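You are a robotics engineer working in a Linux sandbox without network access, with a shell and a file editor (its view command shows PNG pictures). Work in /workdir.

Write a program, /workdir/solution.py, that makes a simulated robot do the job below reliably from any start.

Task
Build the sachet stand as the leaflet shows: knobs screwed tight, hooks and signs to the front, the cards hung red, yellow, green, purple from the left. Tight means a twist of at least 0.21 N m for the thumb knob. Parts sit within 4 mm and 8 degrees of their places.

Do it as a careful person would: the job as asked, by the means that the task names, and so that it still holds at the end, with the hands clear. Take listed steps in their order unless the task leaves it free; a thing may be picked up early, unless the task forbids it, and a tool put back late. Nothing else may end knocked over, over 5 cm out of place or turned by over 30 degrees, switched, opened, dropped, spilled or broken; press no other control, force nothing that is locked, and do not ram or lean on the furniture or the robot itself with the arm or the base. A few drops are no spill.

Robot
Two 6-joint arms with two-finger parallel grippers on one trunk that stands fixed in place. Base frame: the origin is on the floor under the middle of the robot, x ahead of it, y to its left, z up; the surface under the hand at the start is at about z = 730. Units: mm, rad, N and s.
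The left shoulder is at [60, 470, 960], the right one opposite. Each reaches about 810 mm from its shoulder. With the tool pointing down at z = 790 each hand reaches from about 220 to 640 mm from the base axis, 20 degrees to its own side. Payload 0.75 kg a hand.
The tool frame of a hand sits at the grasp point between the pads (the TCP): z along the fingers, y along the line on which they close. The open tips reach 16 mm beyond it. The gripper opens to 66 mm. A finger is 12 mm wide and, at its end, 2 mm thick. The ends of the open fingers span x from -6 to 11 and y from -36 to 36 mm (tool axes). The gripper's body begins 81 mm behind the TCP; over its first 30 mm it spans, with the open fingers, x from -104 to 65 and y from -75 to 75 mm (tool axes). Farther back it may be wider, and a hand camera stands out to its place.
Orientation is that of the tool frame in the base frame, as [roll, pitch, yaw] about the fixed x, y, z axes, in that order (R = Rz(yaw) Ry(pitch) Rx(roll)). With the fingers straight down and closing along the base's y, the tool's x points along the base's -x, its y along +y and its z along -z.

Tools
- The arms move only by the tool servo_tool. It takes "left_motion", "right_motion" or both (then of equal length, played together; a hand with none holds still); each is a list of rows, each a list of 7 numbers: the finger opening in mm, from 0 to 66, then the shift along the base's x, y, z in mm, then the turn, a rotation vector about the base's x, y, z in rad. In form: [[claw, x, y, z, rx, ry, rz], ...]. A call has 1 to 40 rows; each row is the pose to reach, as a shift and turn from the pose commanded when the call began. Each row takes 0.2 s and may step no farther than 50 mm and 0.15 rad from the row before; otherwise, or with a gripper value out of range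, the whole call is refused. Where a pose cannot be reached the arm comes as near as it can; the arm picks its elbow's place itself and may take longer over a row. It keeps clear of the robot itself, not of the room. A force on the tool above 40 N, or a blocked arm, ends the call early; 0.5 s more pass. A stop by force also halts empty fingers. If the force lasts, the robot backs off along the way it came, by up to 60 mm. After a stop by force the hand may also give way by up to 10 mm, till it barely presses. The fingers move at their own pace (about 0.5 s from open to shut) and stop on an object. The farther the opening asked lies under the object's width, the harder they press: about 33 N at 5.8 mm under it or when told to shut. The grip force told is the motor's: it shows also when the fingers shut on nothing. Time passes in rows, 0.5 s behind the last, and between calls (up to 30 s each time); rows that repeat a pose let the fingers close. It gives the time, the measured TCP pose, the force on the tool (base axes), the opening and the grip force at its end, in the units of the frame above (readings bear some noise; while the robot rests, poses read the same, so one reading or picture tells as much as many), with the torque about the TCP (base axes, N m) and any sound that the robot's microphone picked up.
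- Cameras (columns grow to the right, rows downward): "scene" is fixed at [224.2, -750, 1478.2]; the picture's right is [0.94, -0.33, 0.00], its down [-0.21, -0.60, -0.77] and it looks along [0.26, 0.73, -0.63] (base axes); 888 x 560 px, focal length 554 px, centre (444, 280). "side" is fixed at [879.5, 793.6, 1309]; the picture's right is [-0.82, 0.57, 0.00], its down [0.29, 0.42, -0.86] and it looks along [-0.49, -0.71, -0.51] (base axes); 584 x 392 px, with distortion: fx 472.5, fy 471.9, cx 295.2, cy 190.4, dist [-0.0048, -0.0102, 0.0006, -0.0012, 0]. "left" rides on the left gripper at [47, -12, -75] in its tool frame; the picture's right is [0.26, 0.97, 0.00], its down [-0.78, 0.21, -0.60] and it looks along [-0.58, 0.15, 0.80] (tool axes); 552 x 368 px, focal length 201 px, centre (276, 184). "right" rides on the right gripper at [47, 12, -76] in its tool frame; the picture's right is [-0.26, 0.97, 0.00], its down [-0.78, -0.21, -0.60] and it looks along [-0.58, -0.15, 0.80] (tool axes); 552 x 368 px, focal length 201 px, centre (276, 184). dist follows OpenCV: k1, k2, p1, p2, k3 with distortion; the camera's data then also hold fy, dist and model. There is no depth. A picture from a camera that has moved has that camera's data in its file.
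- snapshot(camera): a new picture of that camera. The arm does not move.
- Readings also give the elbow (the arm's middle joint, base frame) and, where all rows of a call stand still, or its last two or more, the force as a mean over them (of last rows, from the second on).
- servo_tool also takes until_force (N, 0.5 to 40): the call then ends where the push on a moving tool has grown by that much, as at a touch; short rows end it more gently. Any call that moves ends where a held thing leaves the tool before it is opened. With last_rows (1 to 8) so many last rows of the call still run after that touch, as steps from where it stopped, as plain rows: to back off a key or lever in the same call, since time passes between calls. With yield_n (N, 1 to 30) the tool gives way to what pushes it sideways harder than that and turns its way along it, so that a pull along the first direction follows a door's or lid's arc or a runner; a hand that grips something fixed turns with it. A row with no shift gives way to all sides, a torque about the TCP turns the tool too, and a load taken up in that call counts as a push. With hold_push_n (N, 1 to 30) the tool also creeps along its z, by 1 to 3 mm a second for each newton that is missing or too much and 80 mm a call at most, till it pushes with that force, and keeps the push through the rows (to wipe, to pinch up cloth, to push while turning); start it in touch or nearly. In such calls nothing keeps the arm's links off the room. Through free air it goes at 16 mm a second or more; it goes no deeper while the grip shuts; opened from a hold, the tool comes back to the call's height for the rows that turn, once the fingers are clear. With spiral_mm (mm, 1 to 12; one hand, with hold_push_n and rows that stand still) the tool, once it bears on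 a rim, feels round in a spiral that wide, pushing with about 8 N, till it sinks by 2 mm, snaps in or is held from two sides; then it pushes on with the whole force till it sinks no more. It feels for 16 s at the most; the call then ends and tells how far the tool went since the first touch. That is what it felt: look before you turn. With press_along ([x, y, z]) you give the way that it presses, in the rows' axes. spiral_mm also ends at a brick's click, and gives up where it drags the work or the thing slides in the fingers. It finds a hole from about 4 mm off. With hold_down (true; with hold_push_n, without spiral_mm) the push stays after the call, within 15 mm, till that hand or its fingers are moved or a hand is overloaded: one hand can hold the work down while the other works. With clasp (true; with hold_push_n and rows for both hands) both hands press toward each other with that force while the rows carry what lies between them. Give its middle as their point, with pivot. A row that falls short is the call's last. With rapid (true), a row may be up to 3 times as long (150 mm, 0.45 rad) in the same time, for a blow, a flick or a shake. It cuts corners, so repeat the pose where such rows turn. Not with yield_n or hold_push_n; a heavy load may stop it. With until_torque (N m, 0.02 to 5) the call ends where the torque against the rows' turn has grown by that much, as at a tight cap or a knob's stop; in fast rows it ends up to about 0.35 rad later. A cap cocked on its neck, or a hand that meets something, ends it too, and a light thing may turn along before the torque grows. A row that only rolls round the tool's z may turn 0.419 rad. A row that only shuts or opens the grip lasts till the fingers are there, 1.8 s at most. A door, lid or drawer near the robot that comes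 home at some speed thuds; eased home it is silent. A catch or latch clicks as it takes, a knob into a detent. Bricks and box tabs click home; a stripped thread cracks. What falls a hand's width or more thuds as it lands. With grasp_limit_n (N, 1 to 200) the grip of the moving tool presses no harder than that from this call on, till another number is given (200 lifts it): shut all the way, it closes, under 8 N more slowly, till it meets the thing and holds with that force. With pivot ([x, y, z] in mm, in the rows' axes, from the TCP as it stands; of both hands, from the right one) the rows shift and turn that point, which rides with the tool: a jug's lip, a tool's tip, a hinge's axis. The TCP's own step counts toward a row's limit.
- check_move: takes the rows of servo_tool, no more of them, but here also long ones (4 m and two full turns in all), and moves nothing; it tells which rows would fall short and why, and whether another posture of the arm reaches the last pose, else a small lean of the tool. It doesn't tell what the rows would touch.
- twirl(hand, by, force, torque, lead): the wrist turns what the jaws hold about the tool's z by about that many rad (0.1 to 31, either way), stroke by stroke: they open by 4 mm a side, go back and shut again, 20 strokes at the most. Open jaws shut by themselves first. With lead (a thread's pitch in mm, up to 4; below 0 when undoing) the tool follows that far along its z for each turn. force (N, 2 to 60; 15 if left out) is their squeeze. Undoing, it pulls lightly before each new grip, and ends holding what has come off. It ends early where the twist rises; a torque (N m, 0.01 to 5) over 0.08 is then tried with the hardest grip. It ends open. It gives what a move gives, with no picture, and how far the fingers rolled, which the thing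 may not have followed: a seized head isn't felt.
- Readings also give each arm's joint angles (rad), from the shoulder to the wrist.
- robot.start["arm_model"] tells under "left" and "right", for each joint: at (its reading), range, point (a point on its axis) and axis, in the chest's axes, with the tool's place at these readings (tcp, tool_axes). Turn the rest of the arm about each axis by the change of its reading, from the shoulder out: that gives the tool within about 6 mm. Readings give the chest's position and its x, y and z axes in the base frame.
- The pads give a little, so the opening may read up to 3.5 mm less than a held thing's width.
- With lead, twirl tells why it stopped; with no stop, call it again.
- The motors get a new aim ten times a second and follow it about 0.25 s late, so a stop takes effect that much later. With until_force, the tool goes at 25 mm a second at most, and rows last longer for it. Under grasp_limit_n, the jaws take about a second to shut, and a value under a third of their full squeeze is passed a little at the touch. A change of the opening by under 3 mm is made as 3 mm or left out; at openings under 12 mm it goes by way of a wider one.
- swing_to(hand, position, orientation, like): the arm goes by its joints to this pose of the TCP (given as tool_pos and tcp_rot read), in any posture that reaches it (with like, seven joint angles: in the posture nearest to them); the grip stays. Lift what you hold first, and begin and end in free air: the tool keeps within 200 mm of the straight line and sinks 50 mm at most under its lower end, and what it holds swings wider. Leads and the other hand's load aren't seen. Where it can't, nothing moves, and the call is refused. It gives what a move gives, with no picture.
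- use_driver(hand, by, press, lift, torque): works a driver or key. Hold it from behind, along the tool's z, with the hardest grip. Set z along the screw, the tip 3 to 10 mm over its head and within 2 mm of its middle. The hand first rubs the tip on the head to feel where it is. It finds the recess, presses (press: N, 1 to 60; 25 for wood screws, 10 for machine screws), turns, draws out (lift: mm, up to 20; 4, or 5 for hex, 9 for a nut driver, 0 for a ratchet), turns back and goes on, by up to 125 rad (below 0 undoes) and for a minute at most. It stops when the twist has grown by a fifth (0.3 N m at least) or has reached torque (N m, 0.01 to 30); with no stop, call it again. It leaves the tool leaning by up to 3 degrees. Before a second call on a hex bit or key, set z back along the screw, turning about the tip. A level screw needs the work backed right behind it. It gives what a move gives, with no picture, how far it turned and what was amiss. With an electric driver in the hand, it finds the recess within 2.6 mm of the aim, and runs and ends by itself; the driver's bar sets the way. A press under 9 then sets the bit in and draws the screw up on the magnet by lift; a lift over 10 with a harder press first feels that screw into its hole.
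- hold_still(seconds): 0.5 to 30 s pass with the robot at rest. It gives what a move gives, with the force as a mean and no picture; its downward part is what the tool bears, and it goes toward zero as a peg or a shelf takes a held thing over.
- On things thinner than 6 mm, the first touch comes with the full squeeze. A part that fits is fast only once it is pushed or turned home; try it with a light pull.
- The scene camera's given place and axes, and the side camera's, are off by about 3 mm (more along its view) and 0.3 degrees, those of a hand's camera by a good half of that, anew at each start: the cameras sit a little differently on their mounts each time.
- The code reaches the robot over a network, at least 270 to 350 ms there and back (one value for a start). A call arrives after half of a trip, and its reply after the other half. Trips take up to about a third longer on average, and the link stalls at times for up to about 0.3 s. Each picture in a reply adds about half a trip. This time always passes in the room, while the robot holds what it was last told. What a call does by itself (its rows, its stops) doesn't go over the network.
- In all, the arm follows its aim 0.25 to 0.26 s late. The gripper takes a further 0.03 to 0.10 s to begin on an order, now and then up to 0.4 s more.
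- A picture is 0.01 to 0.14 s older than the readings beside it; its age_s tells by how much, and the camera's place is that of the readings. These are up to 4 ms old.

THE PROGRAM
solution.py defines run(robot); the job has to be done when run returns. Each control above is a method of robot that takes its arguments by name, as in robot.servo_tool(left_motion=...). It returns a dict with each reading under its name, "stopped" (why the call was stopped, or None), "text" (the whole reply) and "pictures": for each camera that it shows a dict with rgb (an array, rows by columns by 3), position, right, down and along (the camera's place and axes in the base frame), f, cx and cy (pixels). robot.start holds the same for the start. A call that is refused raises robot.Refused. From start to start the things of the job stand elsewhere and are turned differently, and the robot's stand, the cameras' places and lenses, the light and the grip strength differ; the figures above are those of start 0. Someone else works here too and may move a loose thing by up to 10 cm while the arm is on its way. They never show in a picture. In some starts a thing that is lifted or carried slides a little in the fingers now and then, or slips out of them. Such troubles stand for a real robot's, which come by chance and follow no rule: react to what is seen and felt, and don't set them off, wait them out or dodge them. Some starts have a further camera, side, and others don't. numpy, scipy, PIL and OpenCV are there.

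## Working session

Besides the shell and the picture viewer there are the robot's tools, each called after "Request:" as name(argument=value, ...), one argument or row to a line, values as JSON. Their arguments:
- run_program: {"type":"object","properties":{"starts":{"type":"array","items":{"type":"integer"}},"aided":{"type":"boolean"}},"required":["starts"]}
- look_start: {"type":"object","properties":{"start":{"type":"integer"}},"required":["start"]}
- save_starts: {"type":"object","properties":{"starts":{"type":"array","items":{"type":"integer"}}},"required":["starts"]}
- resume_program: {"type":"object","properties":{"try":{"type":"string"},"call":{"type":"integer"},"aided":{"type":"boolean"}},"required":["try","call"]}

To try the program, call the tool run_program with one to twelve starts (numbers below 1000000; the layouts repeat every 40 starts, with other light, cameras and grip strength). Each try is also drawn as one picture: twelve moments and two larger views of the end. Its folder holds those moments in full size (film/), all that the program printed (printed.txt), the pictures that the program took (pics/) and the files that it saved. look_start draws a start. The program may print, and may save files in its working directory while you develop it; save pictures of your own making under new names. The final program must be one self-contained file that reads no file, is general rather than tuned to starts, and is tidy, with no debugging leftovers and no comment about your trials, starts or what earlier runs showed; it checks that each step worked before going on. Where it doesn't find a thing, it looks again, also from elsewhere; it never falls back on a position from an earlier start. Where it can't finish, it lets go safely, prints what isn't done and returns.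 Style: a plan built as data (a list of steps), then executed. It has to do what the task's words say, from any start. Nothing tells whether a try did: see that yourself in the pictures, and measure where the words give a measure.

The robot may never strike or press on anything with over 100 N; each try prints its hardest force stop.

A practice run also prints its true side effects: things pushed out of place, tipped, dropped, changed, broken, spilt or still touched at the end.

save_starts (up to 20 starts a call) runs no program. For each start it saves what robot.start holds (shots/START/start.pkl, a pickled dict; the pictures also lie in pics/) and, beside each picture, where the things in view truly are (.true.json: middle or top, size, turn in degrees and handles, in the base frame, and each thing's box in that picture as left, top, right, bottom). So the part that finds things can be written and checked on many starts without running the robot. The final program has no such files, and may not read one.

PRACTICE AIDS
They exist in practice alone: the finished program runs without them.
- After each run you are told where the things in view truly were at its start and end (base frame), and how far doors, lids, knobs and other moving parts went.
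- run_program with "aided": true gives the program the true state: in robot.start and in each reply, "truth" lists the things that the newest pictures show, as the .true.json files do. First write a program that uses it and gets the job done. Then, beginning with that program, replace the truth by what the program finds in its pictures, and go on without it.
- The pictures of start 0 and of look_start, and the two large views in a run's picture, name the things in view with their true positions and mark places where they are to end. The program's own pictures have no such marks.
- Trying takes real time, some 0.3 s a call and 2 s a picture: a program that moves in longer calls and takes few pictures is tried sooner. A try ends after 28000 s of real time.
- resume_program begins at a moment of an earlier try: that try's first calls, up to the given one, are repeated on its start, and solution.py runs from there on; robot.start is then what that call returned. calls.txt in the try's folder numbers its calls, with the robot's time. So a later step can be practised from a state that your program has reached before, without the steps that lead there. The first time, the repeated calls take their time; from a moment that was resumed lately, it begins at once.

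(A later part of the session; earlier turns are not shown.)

Request:
run_program(
  starts=[105,106,107,108,109],
)

```text
start 105: the program ran to its end; ended at 1918 s after 857 calls; force stops 1, the hardest at 40 N; side effects: none; picture: runs/055_start105/film.png
truly, at the start (base frame, mm): sachet stand foot middle [447.0, -9.0, 755.0], turned -62.0 degrees; sachet price plate middle [348.0, -356.0, 764.0], turned -95.0 degrees; cross bar middle [508.0, 449.0, 750.0], turned -164.0 degrees; square post middle [561.0, 365.0, 851.0], turned -87.0 degrees; square post middle [564.0, 295.0, 851.0], turned -87.0 degrees; display hook middle [406.0, 358.0, 750.0], turned -84.0 degrees; display hook middle [378.0, 303.0, 754.0], turned -87.0 degrees; display hook middle [380.0, 255.0, 754.0], turned -87.0 degrees; display hook middle [383.0, 207.0, 754.0], turned -87.0 degrees; spice header middle [437.0, -363.0, 769.0], turned -95.0 degrees; chilli sachet card middle [564.0, -342.0, 813.0], turned -95.0 degrees; turmeric sachet card middle [554.0, -469.0, 813.0], turned -95.0 degrees; mint sachet card middle [570.0, -278.0, 813.0], turned -95.0 degrees; masala sachet card middle [559.0, -405.0, 813.0], turned -95.0 degrees; thumb knob middle [573.0, 230.0, 746.0], turned -87.0 degrees; thumb knob middle [518.0, 210.0, 746.0], turned 83.0 degrees
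truly, at the end (base frame, mm): sachet stand foot middle [318.0, -24.0, 755.0], turned -90.0 degrees; sachet price plate middle [272.0, -24.0, 764.0], turned -90.0 degrees; cross bar middle [347.0, -23.0, 945.0], turned -89.0 degrees; square post middle [347.0, 111.0, 851.0], turned -91.0 degrees; square post middle [349.0, -157.0, 851.0], turned 180.0 degrees; display hook middle [310.0, -117.0, 953.0], turned -89.0 degrees; display hook middle [309.0, -55.0, 953.0], turned -89.0 degrees; display hook middle [309.0, 7.0, 953.0], turned -89.0 degrees; display hook middle [308.0, 69.0, 953.0], turned -89.0 degrees; spice header middle [355.0, -23.0, 972.0], turned -89.0 degrees; chilli sachet card middle [301.0, 69.0, 897.0], turned -90.0 degrees; turmeric sachet card middle [305.0, 7.0, 897.0], turned -92.0 degrees; mint sachet card middle [304.0, -55.0, 897.0], turned -91.0 degrees; masala sachet card middle [306.0, -117.0, 897.0], turned -91.0 degrees; thumb knob middle [347.0, 111.0, 960.0], turned 143.0 degrees; thumb knob middle [349.0, -157.0, 960.0], turned -129.0 degrees
bring the foot within reach: the foot slipped out of the fingers
The stand is built.

start 106: the program ran to its end; ended at 2223 s after 1111 calls; force stops 5, the hardest at 40 N; side effects: none; picture: runs/055_start106/film.png
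truly, at the start (base frame, mm): sachet stand foot middle [487.0, 1.0, 755.0], turned 89.0 degrees; sachet price plate middle [297.0, -362.0, 764.0], turned -76.0 degrees; cross bar middle [413.0, 449.0, 745.0], turned -75.0 degrees; square post middle [498.0, 400.0, 851.0], turned -85.0 degrees; square post middle [505.0, 330.0, 851.0], turned -85.0 degrees; display hook middle [314.0, 378.0, 754.0], turned -85.0 degrees; display hook middle [318.0, 331.0, 754.0], turned -85.0 degrees; display hook middle [323.0, 283.0, 754.0], turned -85.0 degrees; display hook middle [365.0, 255.0, 749.0], turned 95.0 degrees; spice header middle [384.0, -340.0, 769.0], turned -76.0 degrees; chilli sachet card middle [497.0, -278.0, 813.0], turned -76.0 degrees; turmeric sachet card middle [529.0, -402.0, 813.0], turned -76.0 degrees; mint sachet card middle [482.0, -216.0, 813.0], turned -76.0 degrees; masala sachet card middle [513.0, -340.0, 813.0], turned -76.0 degrees; thumb knob middle [516.0, 266.0, 746.0], turned -85.0 degrees; thumb knob middle [446.0, 260.0, 746.0], turned -85.0 degrees
truly, at the end (base frame, mm): sachet stand foot middle [284.0, -11.0, 755.0], turned -98.0 degrees; sachet price plate middle [240.0, -5.0, 764.0], turned -98.0 degrees; cross bar middle [313.0, -15.0, 945.0], turned -98.0 degrees; square post middle [294.0, -147.0, 851.0], turned -99.0 degrees; square post middle [332.0, 118.0, 851.0], turned -99.0 degrees; display hook middle [287.0, 82.0, 953.0], turned -98.0 degrees; display hook middle [279.0, 21.0, 953.0], turned -98.0 degrees; display hook middle [271.0, -41.0, 953.0], turned -98.0 degrees; display hook middle [262.0, -102.0, 953.0], turned -98.0 degrees; spice header middle [322.0, -17.0, 972.0], turned -98.0 degrees; chilli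 sachet card middle [282.0, 83.0, 897.0], turned -97.0 degrees; turmeric sachet card middle [275.0, 21.0, 897.0], turned -99.0 degrees; mint sachet card middle [267.0, -41.0, 897.0], turned -98.0 degrees; masala sachet card middle [257.0, -102.0, 897.0], turned -98.0 degrees; thumb knob middle [294.0, -147.0, 960.0], turned 131.0 degrees; thumb knob middle [332.0, 118.0, 960.0], turned 141.0 degrees
lay the cross bar on the posts: the bar does not go onto the studs
hang the purple card: the purple card is not where it was
The stand is built.

start 107: the program ran to its end; ended at 2289 s after 1041 calls; force stops 4, the hardest at 40 N; side effects: none; picture: runs/055_start107/film.png
truly, at the start (base frame, mm): sachet stand foot middle [508.0, 7.0, 755.0], turned -20.0 degrees; sachet price plate middle [382.0, -367.0, 764.0], turned -84.0 degrees; cross bar middle [491.0, 414.0, 749.0], turned -7.0 degrees; square post middle [580.0, 333.0, 851.0], turned -87.0 degrees; square post middle [583.0, 263.0, 851.0], turned -87.0 degrees; display hook middle [394.0, 319.0, 754.0], turned -87.0 degrees; display hook middle [365.0, 265.0, 743.0], turned -108.0 degrees; display hook middle [399.0, 223.0, 754.0], turned -87.0 degrees; display hook middle [401.0, 175.0, 754.0], turned -87.0 degrees; spice header middle [472.0, -358.0, 769.0], turned -84.0 degrees; chilli sachet card middle [593.0, -313.0, 813.0], turned -84.0 degrees; turmeric sachet card middle [606.0, -441.0, 813.0], turned -84.0 degrees; mint sachet card middle [586.0, -250.0, 813.0], turned -84.0 degrees; masala sachet card middle [600.0, -377.0, 813.0], turned -84.0 degrees; thumb knob middle [609.0, 180.0, 746.0], turned 2.0 degrees; thumb knob middle [521.0, 195.0, 746.0], turned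 -87.0 degrees
truly, at the end (base frame, mm): sachet stand foot middle [377.0, -52.0, 755.0], turned -92.0 degrees; sachet price plate middle [332.0, -51.0, 764.0], turned -92.0 degrees; cross bar middle [405.0, -53.0, 945.0], turned -92.0 degrees; square post middle [402.0, -187.0, 851.0], turned -93.0 degrees; square post middle [410.0, 80.0, 851.0], turned -92.0 degrees; display hook middle [365.0, -145.0, 953.0], turned -92.0 degrees; display hook middle [370.0, 40.0, 953.0], turned -92.0 degrees; display hook middle [368.0, -21.0, 953.0], turned -92.0 degrees; display hook middle [366.0, -83.0, 953.0], turned -92.0 degrees; spice header middle [415.0, -54.0, 972.0], turned -92.0 degrees; chilli sachet card middle [364.0, 41.0, 897.0], turned -91.0 degrees; turmeric sachet card middle [363.0, -22.0, 897.0], turned -91.0 degrees; mint sachet card middle [353.0, -83.0, 896.0], turned -88.0 degrees; masala sachet card middle [360.0, -145.0, 897.0], turned -93.0 degrees; thumb knob middle [409.0, 80.0, 960.0], turned -20.0 degrees; thumb knob middle [401.0, -187.0, 960.0], turned 144.0 degrees
bring the foot within reach: the foot slipped out of the fingers
bring the foot within reach: the foot slipped out of the fingers
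bring the foot within reach: the foot slipped out of the fingers
bring the foot within reach: the foot slipped out of the fingers
The stand is built.

start 108: the program ran to its end; ended at 2439 s after 1080 calls; force stops 8, the hardest at 40 N; side effects: none; picture: runs/055_start108/film.png
truly, at the start (base frame, mm): sachet stand foot middle [473.0, -5.0, 755.0], turned 133.0 degrees; sachet price plate middle [424.0, -397.0, 764.0], turned -83.0 degrees; cross bar middle [352.0, 320.0, 744.0], turned -89.0 degrees; square post middle [616.0, 352.0, 851.0], turned -89.0 degrees; square post middle [617.0, 282.0, 851.0], turned -89.0 degrees; display hook middle [431.0, 343.0, 755.0], turned -89.0 degrees; display hook middle [431.0, 295.0, 754.0], turned -89.0 degrees; display hook middle [432.0, 247.0, 754.0], turned -89.0 degrees; display hook middle [455.0, 188.0, 749.0], turned -105.0 degrees; spice header middle [513.0, -386.0, 769.0], turned -83.0 degrees; chilli sachet card middle [633.0, -339.0, 813.0], turned -83.0 degrees; turmeric sachet card middle [649.0, -466.0, 813.0], turned -83.0 degrees; mint sachet card middle [625.0, -275.0, 813.0], turned -83.0 degrees; masala sachet card middle [641.0, -402.0, 813.0], turned -83.0 degrees; thumb knob middle [631.0, 210.0, 746.0], turned 39.0 degrees; thumb knob middle [553.0, 216.0, 746.0], turned -89.0 degrees
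truly, at the end (base frame, mm): sachet stand foot middle [373.0, -48.0, 755.0], turned -90.0 degrees; sachet price plate middle [327.0, -49.0, 764.0], turned -90.0 degrees; cross bar middle [402.0, -49.0, 945.0], turned -89.0 degrees; square post middle [404.0, -182.0, 851.0], turned -91.0 degrees; square post middle [402.0, 86.0, 851.0], turned -91.0 degrees; display hook middle [364.0, -80.0, 953.0], turned -89.0 degrees; display hook middle [365.0, -142.0, 953.0], turned -89.0 degrees; display hook middle [364.0, -18.0, 953.0], turned -89.0 degrees; display hook middle [363.0, 44.0, 953.0], turned -89.0 degrees; spice header middle [412.0, -48.0, 972.0], turned -89.0 degrees; chilli sachet card middle [358.0, 44.0, 897.0], turned -90.0 degrees; turmeric sachet card middle [358.0, -18.0, 897.0], turned -90.0 degrees; mint sachet card middle [360.0, -81.0, 897.0], turned -90.0 degrees; masala sachet card middle [362.0, -142.0, 897.0], turned -89.0 degrees; thumb knob middle [402.0, 86.0, 960.0], turned -13.0 degrees; thumb knob middle [403.0, -182.0, 960.0], turned 142.0 degrees
find the trays, the foot and the parts: the post 2 is not to be seen
The stand is built.

start 109: the program ran to its end; ended at 2111 s after 949 calls; force stops 0; side effects: none; picture: runs/055_start109/film.png
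truly, at the start (base frame, mm): sachet stand foot middle [457.0, -10.0, 755.0], turned -103.0 degrees; sachet price plate middle [280.0, -330.0, 764.0], turned -89.0 degrees; cross bar middle [407.0, 444.0, 753.0], turned -5.0 degrees; square post middle [512.0, 383.0, 851.0], turned -95.0 degrees; square post middle [507.0, 313.0, 851.0], turned -95.0 degrees; display hook middle [343.0, 370.0, 755.0], turned -178.0 degrees; display hook middle [323.0, 345.0, 754.0], turned -95.0 degrees; display hook middle [319.0, 297.0, 754.0], turned -95.0 degrees; display hook middle [315.0, 249.0, 754.0], turned -95.0 degrees; spice header middle [370.0, -328.0, 769.0], turned -89.0 degrees; chilli sachet card middle [495.0, -295.0, 813.0], turned -89.0 degrees; turmeric sachet card middle [497.0, -423.0, 813.0], turned -89.0 degrees; mint sachet card middle [494.0, -231.0, 813.0], turned -89.0 degrees; masala sachet card middle [496.0, -359.0, 813.0], turned -89.0 degrees; thumb knob middle [497.0, 238.0, 746.0], turned -38.0 degrees; thumb knob middle [437.0, 253.0, 746.0], turned -95.0 degrees
truly, at the end (base frame, mm): sachet stand foot middle [278.0, -1.0, 755.0], turned -87.0 degrees; sachet price plate middle [231.0, -4.0, 764.0], turned -87.0 degrees; cross bar middle [306.0, 0.0, 945.0], turned -87.0 degrees; square post middle [314.0, -134.0, 851.0], turned -88.0 degrees; square post middle [301.0, 134.0, 851.0], turned -88.0 degrees; display hook middle [264.0, 91.0, 953.0], turned -87.0 degrees; display hook middle [267.0, 29.0, 953.0], turned -87.0 degrees; display hook middle [273.0, -95.0, 953.0], turned -87.0 degrees; display hook middle [270.0, -33.0, 953.0], turned -87.0 degrees; spice header middle [316.0, 1.0, 972.0], turned -88.0 degrees; chilli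 sachet card middle [260.0, 91.0, 897.0], turned -87.0 degrees; turmeric sachet card middle [260.0, 29.0, 897.0], turned -88.0 degrees; mint sachet card middle [265.0, -33.0, 897.0], turned -88.0 degrees; masala sachet card middle [269.0, -95.0, 897.0], turned -88.0 degrees; thumb knob middle [300.0, 134.0, 960.0], turned -167.0 degrees; thumb knob middle [314.0, -134.0, 960.0], turned 152.0 degrees
screw the right knob tight: the knob 1 has caught askew
The stand is built.
```

View /workdir/runs/055_start107/film.png

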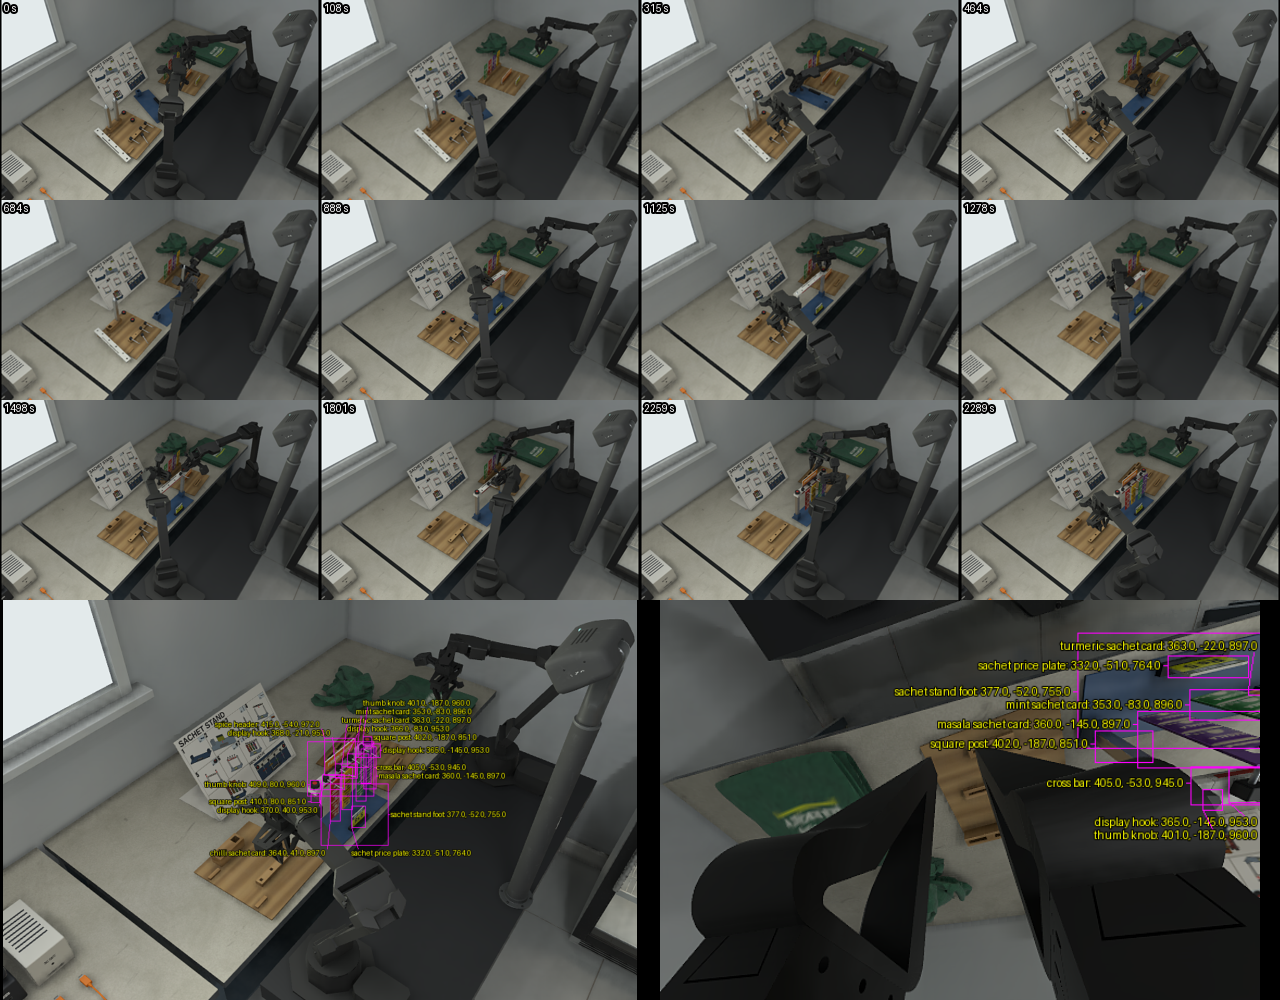

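Request:
run_program(
  starts=[110,111,112,113,114],
)

```text
start 110: the program ran to its end; ended at 2278 s after 1090 calls; force stops 5, the hardest at 40 N; side effects: none; picture: runs/056_start110/film.png
truly, at the start (base frame, mm): sachet stand foot middle [517.0, -19.0, 755.0], turned 169.0 degrees; sachet price plate middle [358.0, -300.0, 764.0], turned -90.0 degrees; cross bar middle [400.0, 443.0, 750.0], turned -150.0 degrees; square post middle [582.0, 376.0, 851.0], turned -81.0 degrees; square post middle [593.0, 307.0, 851.0], turned -81.0 degrees; display hook middle [399.0, 342.0, 754.0], turned -81.0 degrees; display hook middle [407.0, 295.0, 754.0], turned -81.0 degrees; display hook middle [414.0, 247.0, 754.0], turned -81.0 degrees; display hook middle [421.0, 200.0, 754.0], turned -81.0 degrees; spice header middle [448.0, -299.0, 769.0], turned -90.0 degrees; chilli sachet card middle [573.0, -266.0, 813.0], turned -90.0 degrees; turmeric sachet card middle [574.0, -394.0, 813.0], turned -90.0 degrees; mint sachet card middle [573.0, -202.0, 813.0], turned -90.0 degrees; masala sachet card middle [574.0, -330.0, 813.0], turned -90.0 degrees; thumb knob middle [608.0, 243.0, 746.0], turned -81.0 degrees; thumb knob middle [539.0, 232.0, 746.0], turned -81.0 degrees
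truly, at the end (base frame, mm): sachet stand foot middle [406.0, -3.0, 755.0], turned -95.0 degrees; sachet price plate middle [362.0, 0.0, 764.0], turned -95.0 degrees; cross bar middle [436.0, -6.0, 945.0], turned -95.0 degrees; square post middle [425.0, -139.0, 851.0], turned 174.0 degrees; square post middle [446.0, 128.0, 851.0], turned -96.0 degrees; display hook middle [400.0, 28.0, 953.0], turned -95.0 degrees; display hook middle [406.0, 90.0, 953.0], turned -95.0 degrees; display hook middle [395.0, -34.0, 953.0], turned -95.0 degrees; display hook middle [390.0, -95.0, 953.0], turned -95.0 degrees; spice header middle [446.0, -6.0, 972.0], turned -95.0 degrees; chilli sachet card middle [401.0, 90.0, 897.0], turned -95.0 degrees; turmeric sachet card middle [397.0, 29.0, 897.0], turned -97.0 degrees; mint sachet card middle [392.0, -33.0, 897.0], turned -95.0 degrees; masala sachet card middle [386.0, -95.0, 897.0], turned -94.0 degrees; thumb knob middle [446.0, 128.0, 960.0], turned 49.0 degrees; thumb knob middle [425.0, -139.0, 960.0], turned -45.0 degrees
lay the cross bar on the posts: the bar keeps the fingers off
lay the cross bar on the posts: the bar is not between the fingers
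set the left knob on its stud: the knob 1 is not where it was
The stand is built.

start 111: the program ran to its end; ended at 2223 s after 1048 calls; force stops 3, the hardest at 40 N; side effects: none; picture: runs/056_start111/film.png
truly, at the start (base frame, mm): sachet stand foot middle [516.0, -41.0, 755.0], turned 18.0 degrees; sachet price plate middle [394.0, -332.0, 764.0], turned -99.0 degrees; cross bar middle [469.0, 423.0, 753.0], turned 17.0 degrees; square post middle [589.0, 404.0, 851.0], turned -73.0 degrees; square post middle [610.0, 337.0, 851.0], turned -73.0 degrees; display hook middle [413.0, 346.0, 754.0], turned -73.0 degrees; display hook middle [427.0, 300.0, 754.0], turned -73.0 degrees; display hook middle [441.0, 254.0, 754.0], turned -73.0 degrees; display hook middle [455.0, 208.0, 754.0], turned -73.0 degrees; spice header middle [483.0, -347.0, 769.0], turned -99.0 degrees; chilli sachet card middle [611.0, -336.0, 813.0], turned -99.0 degrees; turmeric sachet card middle [590.0, -462.0, 813.0], turned -99.0 degrees; mint sachet card middle [622.0, -273.0, 813.0], turned -99.0 degrees; masala sachet card middle [601.0, -399.0, 813.0], turned -99.0 degrees; thumb knob middle [633.0, 277.0, 746.0], turned -73.0 degrees; thumb knob middle [554.0, 246.0, 746.0], turned 50.0 degrees
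truly, at the end (base frame, mm): sachet stand foot middle [376.0, -26.0, 755.0], turned -92.0 degrees; sachet price plate middle [332.0, -25.0, 764.0], turned -92.0 degrees; cross bar middle [407.0, -27.0, 945.0], turned -92.0 degrees; square post middle [403.0, -161.0, 851.0], turned 178.0 degrees; square post middle [411.0, 106.0, 851.0], turned -92.0 degrees; display hook middle [370.0, 5.0, 954.0], turned -92.0 degrees; display hook middle [367.0, -119.0, 954.0], turned -92.0 degrees; display hook middle [368.0, -57.0, 954.0], turned -92.0 degrees; display hook middle [372.0, 67.0, 956.0], turned -92.0 degrees; spice header middle [483.0, -347.0, 769.0], turned -100.0 degrees; chilli sachet card middle [613.0, -322.0, 835.0], turned -106.0 degrees; turmeric sachet card middle [590.0, -462.0, 813.0], turned -100.0 degrees; mint sachet card middle [623.0, -269.0, 814.0], turned -100.0 degrees; masala sachet card middle [601.0, -399.0, 813.0], turned -100.0 degrees; thumb knob middle [412.0, 106.0, 960.0], turned -110.0 degrees; thumb knob middle [404.0, -161.0, 960.0], turned -87.0 degrees
find the trays, the foot and the parts: the red card is not to be seen
find the trays, the foot and the parts: the plate is not to be seen
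hang the red card: the red card slipped out of the fingers
hang the red card: the red card is not to be seen
hang the red card: the red card is not between the fingers
hang the red card: the red card is not to be seen
hang the red card: the red card is not between the fingers
hang the red card: the red card is not to be seen
hang the red card: the red card is not between the fingers
hang the red card: the red card is not to be seen
hang the red card: the red card is not between the fingers
hang the red card: the red card is not to be seen
hang the red card: the red card is not between the fingers
hang the red card: the red card is not to be seen
Not done: hang the red card; hang the yellow card; hang the green card; hang the purple card; put the header into the bar's slot; see that all parts have kept their places; take the hands clear

start 112: the program ran to its end; ended at 1653 s after 663 calls; force stops 23, the hardest at 40 N; side effects: none; picture: runs/056_start112/film.png
truly, at the start (base frame, mm): sachet stand foot middle [512.0, -120.0, 755.0], turned -22.0 degrees; sachet price plate middle [404.0, -469.0, 764.0], turned -88.0 degrees; cross bar middle [495.0, 266.0, 753.0], turned 4.0 degrees; square post middle [609.0, 221.0, 851.0], turned -86.0 degrees; square post middle [614.0, 151.0, 851.0], turned -86.0 degrees; display hook middle [424.0, 202.0, 754.0], turned -86.0 degrees; display hook middle [428.0, 154.0, 754.0], turned -86.0 degrees; display hook middle [432.0, 106.0, 754.0], turned -86.0 degrees; display hook middle [435.0, 58.0, 754.0], turned -86.0 degrees; spice header middle [494.0, -465.0, 769.0], turned -88.0 degrees; chilli sachet card middle [618.0, -428.0, 813.0], turned -88.0 degrees; turmeric sachet card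 middle [623.0, -556.0, 813.0], turned -88.0 degrees; mint sachet card middle [615.0, -364.0, 813.0], turned -88.0 degrees; masala sachet card middle [620.0, -492.0, 813.0], turned -88.0 degrees; thumb knob middle [624.0, 87.0, 746.0], turned -86.0 degrees; thumb knob middle [555.0, 82.0, 746.0], turned -86.0 degrees
truly, at the end (base frame, mm): sachet stand foot middle [362.0, -170.0, 755.0], turned -90.0 degrees; sachet price plate middle [315.0, -170.0, 764.0], turned -90.0 degrees; cross bar middle [391.0, -171.0, 945.0], turned -90.0 degrees; square post middle [391.0, -304.0, 851.0], turned -91.0 degrees; square post middle [393.0, -36.0, 851.0], turned -90.0 degrees; display hook middle [423.0, 201.0, 754.0], turned -85.0 degrees; display hook middle [427.0, 154.0, 754.0], turned -85.0 degrees; display hook middle [430.0, 106.0, 754.0], turned -85.0 degrees; display hook middle [434.0, 58.0, 754.0], turned -85.0 degrees; spice header middle [492.0, -465.0, 769.0], turned -88.0 degrees; chilli sachet card middle [616.0, -428.0, 813.0], turned -88.0 degrees; turmeric sachet card middle [621.0, -556.0, 813.0], turned -88.0 degrees; mint sachet card middle [613.0, -365.0, 813.0], turned -88.0 degrees; masala sachet card middle [618.0, -492.0, 813.0], turned -88.0 degrees; thumb knob middle [430.0, -11.0, 744.0], turned -81.0 degrees; thumb knob middle [391.0, -304.0, 960.0], turned 145.0 degrees
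stand the left post in its socket: the post 2 is not where it was
screw the left knob tight: the fingers did not close on the knob 2
screw the left knob tight: the knob 2 is not where it was
screw the left knob tight: the post 2 is not to be seen
screw the left knob tight: the knob 2 is not where it was
screw the left knob tight: the post 2 is not to be seen
screw the left knob tight: the knob 2 is not where it was
screw the left knob tight: the post 2 is not to be seen
screw the left knob tight: the knob 2 is not where it was
screw the left knob tight: the post 2 is not to be seen
screw the left knob tight: the knob 2 is not where it was
screw the left knob tight: the post 2 is not to be seen
screw the left knob tight: the knob 2 is not where it was
Not done: screw the left knob tight; put a hook into hole 4; put a hook into hole 3; put a hook into hole 2; put a hook into hole 1; hang the red card; hang the yellow card; hang the green card; hang the purple card; put the header into the bar's slot; see that all parts have kept their places; take the hands clear

start 113: the program ran to its end; ended at 1810 s after 814 calls; force stops 5, the hardest at 40 N; side effects: none; picture: runs/056_start113/film.png
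truly, at the start (base frame, mm): sachet stand foot middle [436.0, 59.0, 755.0], turned 43.0 degrees; sachet price plate middle [337.0, -264.0, 764.0], turned -95.0 degrees; cross bar middle [430.0, 486.0, 753.0], turned -171.0 degrees; square post middle [548.0, 433.0, 851.0], turned -84.0 degrees; square post middle [555.0, 363.0, 851.0], turned -84.0 degrees; display hook middle [364.0, 410.0, 754.0], turned -84.0 degrees; display hook middle [368.0, 362.0, 754.0], turned -84.0 degrees; display hook middle [373.0, 314.0, 754.0], turned -84.0 degrees; display hook middle [378.0, 267.0, 754.0], turned -84.0 degrees; spice header middle [426.0, -272.0, 769.0], turned -95.0 degrees; chilli sachet card middle [554.0, -252.0, 813.0], turned -95.0 degrees; turmeric sachet card middle [542.0, -379.0, 813.0], turned -95.0 degrees; mint sachet card middle [560.0, -188.0, 813.0], turned -95.0 degrees; masala sachet card middle [548.0, -315.0, 813.0], turned -95.0 degrees; thumb knob middle [566.0, 299.0, 746.0], turned -84.0 degrees; thumb knob middle [507.0, 305.0, 746.0], turned -62.0 degrees
truly, at the end (base frame, mm): sachet stand foot middle [329.0, 31.0, 755.0], turned -91.0 degrees; sachet price plate middle [285.0, 32.0, 764.0], turned -91.0 degrees; cross bar middle [358.0, 30.0, 945.0], turned -91.0 degrees; square post middle [356.0, -103.0, 851.0], turned -92.0 degrees; square post middle [361.0, 165.0, 851.0], turned -92.0 degrees; display hook middle [322.0, 124.0, 953.0], turned -91.0 degrees; display hook middle [317.0, -62.0, 953.0], turned -91.0 degrees; display hook middle [319.0, 0.0, 953.0], turned -91.0 degrees; display hook middle [321.0, 62.0, 953.0], turned -91.0 degrees; spice header middle [368.0, 30.0, 972.0], turned -92.0 degrees; chilli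 sachet card middle [317.0, 124.0, 897.0], turned -94.0 degrees; turmeric sachet card middle [315.0, 62.0, 897.0], turned -92.0 degrees; mint sachet card middle [314.0, 1.0, 897.0], turned -90.0 degrees; masala sachet card middle [313.0, -62.0, 897.0], turned -91.0 degrees; thumb knob middle [360.0, 165.0, 960.0], turned 148.0 degrees; thumb knob middle [355.0, -103.0, 960.0], turned 90.0 degrees
The stand is built.

start 114: the program ran to its end; ended at 1988 s after 931 calls; force stops 1, the hardest at 40 N; side effects: none; picture: runs/056_start114/film.png
truly, at the start (base frame, mm): sachet stand foot middle [487.0, -64.0, 755.0], turned 21.0 degrees; sachet price plate middle [408.0, -357.0, 764.0], turned -87.0 degrees; cross bar middle [526.0, 403.0, 753.0], turned -10.0 degrees; square post middle [625.0, 332.0, 851.0], turned -100.0 degrees; square post middle [613.0, 263.0, 851.0], turned -100.0 degrees; display hook middle [441.0, 358.0, 754.0], turned -100.0 degrees; display hook middle [433.0, 311.0, 754.0], turned -100.0 degrees; display hook middle [425.0, 264.0, 754.0], turned -100.0 degrees; display hook middle [417.0, 216.0, 754.0], turned -100.0 degrees; spice header middle [498.0, -352.0, 769.0], turned -87.0 degrees; chilli sachet card middle [620.0, -313.0, 813.0], turned -87.0 degrees; turmeric sachet card middle [628.0, -441.0, 813.0], turned -87.0 degrees; mint sachet card middle [617.0, -249.0, 813.0], turned -87.0 degrees; masala sachet card middle [624.0, -377.0, 813.0], turned -87.0 degrees; thumb knob middle [607.0, 198.0, 746.0], turned -100.0 degrees; thumb knob middle [532.0, 201.0, 746.0], turned 32.0 degrees
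truly, at the end (base frame, mm): sachet stand foot middle [374.0, -24.0, 755.0], turned -93.0 degrees; sachet price plate middle [328.0, -21.0, 764.0], turned -93.0 degrees; cross bar middle [403.0, -26.0, 945.0], turned -93.0 degrees; square post middle [412.0, 108.0, 851.0], turned -94.0 degrees; square post middle [396.0, -159.0, 851.0], turned 176.0 degrees; display hook middle [371.0, 70.0, 953.0], turned -93.0 degrees; display hook middle [367.0, 7.0, 953.0], turned -93.0 degrees; display hook middle [363.0, -54.0, 953.0], turned -93.0 degrees; display hook middle [359.0, -117.0, 953.0], turned -93.0 degrees; spice header middle [413.0, -26.0, 972.0], turned -94.0 degrees; chilli sachet card middle [366.0, 70.0, 897.0], turned -96.0 degrees; turmeric sachet card middle [362.0, 7.0, 897.0], turned -94.0 degrees; mint sachet card middle [358.0, -54.0, 897.0], turned -93.0 degrees; masala sachet card middle [354.0, -117.0, 897.0], turned -94.0 degrees; thumb knob middle [411.0, 108.0, 960.0], turned -83.0 degrees; thumb knob middle [395.0, -159.0, 960.0], turned -87.0 degrees
bring the foot within reach: the foot slipped out of the fingers
bring the foot within reach: the foot slipped out of the fingers
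The stand is built.
```

```bash
cd /workdir; cat dev/pl.py; cat runs/056_start111/printed.txt | head -5; awk '$2>1500' runs/056_start111/calls.txt | grep -v snapshot | sed -n 1,400p | grep -n -i "stop\|left the" | head; sed -n 1,3p runs/056_start111/calls.txt; cat src/o_knobs.py
```

```text
"""pl.py rundir t0 t1 [cams] [cols] [scale] [every] : montage of the program's pictures between two sim times"""
import sys,glob,os,cv2,numpy as np
d=glob.glob('/workdir/runs/'+sys.argv[1])[0]; t0,t1=float(sys.argv[2]),float(sys.argv[3])
cams=sys.argv[4].split(',') if len(sys.argv)>4 else ['left','right','scene','side']; cols=int(sys.argv[5]) if len(sys.argv)>5 else 4; k=float(sys.argv[6]) if len(sys.argv)>6 else .6; ev=int(sys.argv[7]) if len(sys.argv)>7 else 1
calls=[l.split() for l in open(d+'/calls.txt') if 'snapshot' in l]
fs=sorted((f for f in glob.glob(d+'/pics/*.png') if not os.path.basename(f).startswith('000')),key=lambda f:int(os.path.basename(f).split('_')[0]))
fs=fs[len(fs)-len(calls):]; ims=[]
sel=[(c,f) for c,f in zip(calls,fs) if t0<=float(c[1])<=t1 and os.path.basename(f)[:-4].split('_')[1] in cams][::ev]
for c,f in sel[:24]:
    im=cv2.resize(cv2.imread(f),(int(552*k),int(368*k)),interpolation=cv2.INTER_AREA); im=(255*(im/255.)**.75).astype('uint8')
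    cv2.putText(im,f'{c[0]} {float(c[1]):.0f}s {os.path.basename(f)[:-4]}',(3,12),0,.42,(0,255,255),1); ims.append(im)
h,w=ims[0].shape[:2]; M=np.zeros((-(-len(ims)//cols)*h,cols*w,3),'uint8')
for i,im in enumerate(ims): M[i//cols*h:i//cols*h+h,i%cols*w:i%cols*w+w]=im
cv2.imwrite('/workdir/v/a.png',M); print(len(sel),'pictures')
find the trays, the foot and the parts: the red card is not to be seen
find the trays, the foot and the parts: the plate is not to be seen
hang the red card: the red card slipped out of the fingers
hang the red card: the red card is not to be seen
hang the red card: the red card is not between the fingers
1 0.5 s snapshot
2 1.0 s snapshot
3 1.4 s snapshot


# ---------------------------------------------------------------- the knobs

PITCH, LEAD_IN, THREAD, FACE = 1.25, 5.0, 6.9, np.pi / 4
BITING, TIGHT = 0.25, 0.45
KNOB_PERCHES = [Seat("bar", flat(x, -2, BAR_THICKNESS, k * np.pi / 2), 0, play=(2, 0.5, 0.3, 8), skill="set_down")
                for x in (-108, -62, 0, 62, 108) for k in range(4)]


def knob_seats(post):
    return [Seat(post, flat(0, 0, STUD_TOP - LEAD_IN, k * np.pi / 2), LEAD_IN, rub=(3.5, 3.5), press=3, dip=3, force=5,
                 play=(0.5, 1, 1.5, 4)) for k in range(4)]


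class KnobWork(BarWork):
    def knob_gap(self, name):
        return self.estimate.relative(name, "bar")[2, 3] - BAR_THICKNESS

    def straddle(self, name):
        """Puts the fingers of the better placed hand round a knob, on its axis and with the wrist wound back."""
        frame = self.estimate.frames[name]
        frame.base = frame.base @ pose(R=Rotation.align_vectors([self.pose(name)[2, :3]], [Z])[0].as_matrix())
        height = 20.0 - self.knob_gap(name)
        options = []
        for hand in HANDS:
            obstacles = self.obstacles(hand, [name, OTHER[hand]])
            for grip in (pose((0, 0, height), Rz(k * FACE) @ DOWN) for k in range(8)):
                T = self.pose(name) @ grip
                wrist = SIDE[hand] * self.arms[hand].solve(T)[5]
                options.append((self.strain(hand, T, 42, obstacles) + 40 * abs(wrist + 2.42), hand, grip))
        cost, hand, grip = min(options, key=lambda option: option[0])
        if cost == np.inf:
            raise NoWay(f"no hand can turn the {name}")
        self.park(OTHER[hand])
        self.reach_for(hand, name, grip, 42)
        return hand

    def wind(self, hand, room, free):
        """Turns a gripped knob by one stroke, freely at first and then in short steps. Tells whether it has come to a stop.

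        The twist that is read includes the wrist's friction, and a weak grip rides over the corners before it reads much.
        """
        arm, bites = self.arms[hand], 0
        end = SIDE[hand] * arm.q[5] + room
        if free > 0.5:
            self.roll(hand, min(free, room), until_torque=0.2)
        for _ in range(30):
            left = end - SIDE[hand] * arm.q[5]
            if bites > 1 or left < 0.07:
                break
            slipped = self.roll(hand, min(0.14 if bites else 0.26, left))
            bites += sum([arm.twist > BITING, arm.twist > TIGHT, bool(slipped and bites)])
        if arm.twist > 0.15:
            self.roll(hand, -arm.twist / STIFFNESS[5] * 1000)
        return bites > 1

    def stroke_room(self, hand):
        """How far the wrist can still roll clockwise, in whole faces of a knob."""
        return (HIGHEST[5] - 0.12 - SIDE[hand] * self.arms[hand].q[5]) // FACE * FACE

    def unscrew(self, hand, angle):
        while angle > 0:
            way = min(angle, SIDE[hand] * self.arms[hand].q[5] + HIGHEST[5] - 0.12)
            self.fingers(hand, 0)
            self.roll(hand, -way)
            self.fingers(hand, 42)
            angle -= way
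            if angle > 0:
                self.roll(hand, min(6 * FACE, self.stroke_room(hand)))

    def screw(self, name):
        """Screws a knob down until it stops. If it stops above the bar it has caught askew, and is turned back."""
        hand = self.straddle(name)
        arm, turned = self.arms[hand], 0.0
        start, room = arm.q[5], self.stroke_room(hand)
        for _ in range(16):
            if not 24 < self.fingers(hand, 0) < 31:
                raise Trouble(f"the fingers did not close on the {name}")
            free = min(self.knob_gap(name) - 0.55, THREAD - turned / (2 * np.pi) * PITCH)
            stopped = self.wind(hand, room, free / PITCH * 2 * np.pi)
            stroke = SIDE[hand] * (arm.q[5] - start)
            turned += stroke
            self.fingers(hand, 42)
            if not stopped:
                self.roll(hand, -np.round(stroke / FACE) * FACE)
            self.estimate.loosen(name, spread(0.1, 0.1, 1.2, 10))
            self.look(hand, [name, "bar"])
            if stopped and self.knob_gap(name) > 3.5:
                self.unscrew(hand, turned + 0.5)
                raise Trouble(f"the {name} has caught askew")
            if stopped:
                return self.back_off(hand, name)
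        raise Trouble(f"the {name} does not get tight")
```

```bash
cd /workdir; ls; ls runs | tail -15; wc -l src/*.py; cat dev/pl.py
```

```text
G
H
L
O
build.py
dev
mont.py
pics
runs
shots
solution.py
src
start0
summ.py
v
054_start61
054_start73
054_start84
054_start92
054_start99
055_start105
055_start106
055_start107
055_start108
055_start109
056_start110
056_start111
056_start112
056_start113
056_start114
   102 src/a_maths.py
    76 src/b_kinematics.py
   144 src/c_shape.py
   130 src/d_parts.py
   118 src/e_picture.py
   351 src/f_estimate.py
   151 src/g_arm.py
   322 src/h_cell.py
   493 src/i_find.py
    80 src/j_hands.py
   252 src/k_foot.py
   313 src/l_seat.py
   174 src/m_ways.py
    44 src/n_bar.py
    94 src/o_knobs.py
    80 src/p_cards.py
   290 src/z_job.py
  3214 total
"""pl.py rundir t0 t1 [cams] [cols] [scale] [every] : montage of the program's pictures between two sim times"""
import sys,glob,os,cv2,numpy as np
d=glob.glob('/workdir/runs/'+sys.argv[1])[0]; t0,t1=float(sys.argv[2]),float(sys.argv[3])
cams=sys.argv[4].split(',') if len(sys.argv)>4 else ['left','right','scene','side']; cols=int(sys.argv[5]) if len(sys.argv)>5 else 4; k=float(sys.argv[6]) if len(sys.argv)>6 else .6; ev=int(sys.argv[7]) if len(sys.argv)>7 else 1
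calls=[l.split() for l in open(d+'/calls.txt') if 'snapshot' in l]
fs=sorted((f for f in glob.glob(d+'/pics/*.png') if not os.path.basename(f).startswith('000')),key=lambda f:int(os.path.basename(f).split('_')[0]))
fs=fs[len(fs)-len(calls):]; ims=[]
sel=[(c,f) for c,f in zip(calls,fs) if t0<=float(c[1])<=t1 and os.path.basename(f)[:-4].split('_')[1] in cams][::ev]
for c,f in sel[:24]:
    im=cv2.resize(cv2.imread(f),(int(552*k),int(368*k)),interpolation=cv2.INTER_AREA); im=(255*(im/255.)**.75).astype('uint8')
    cv2.putText(im,f'{c[0]} {float(c[1]):.0f}s {os.path.basename(f)[:-4]}',(3,12),0,.42,(0,255,255),1); ims.append(im)
h,w=ims[0].shape[:2]; M=np.zeros((-(-len(ims)//cols)*h,cols*w,3),'uint8')
for i,im in enumerate(ims): M[i//cols*h:i//cols*h+h,i%cols*w:i%cols*w+w]=im
cv2.imwrite('/workdir/v/a.png',M); print(len(sel),'pictures')
```

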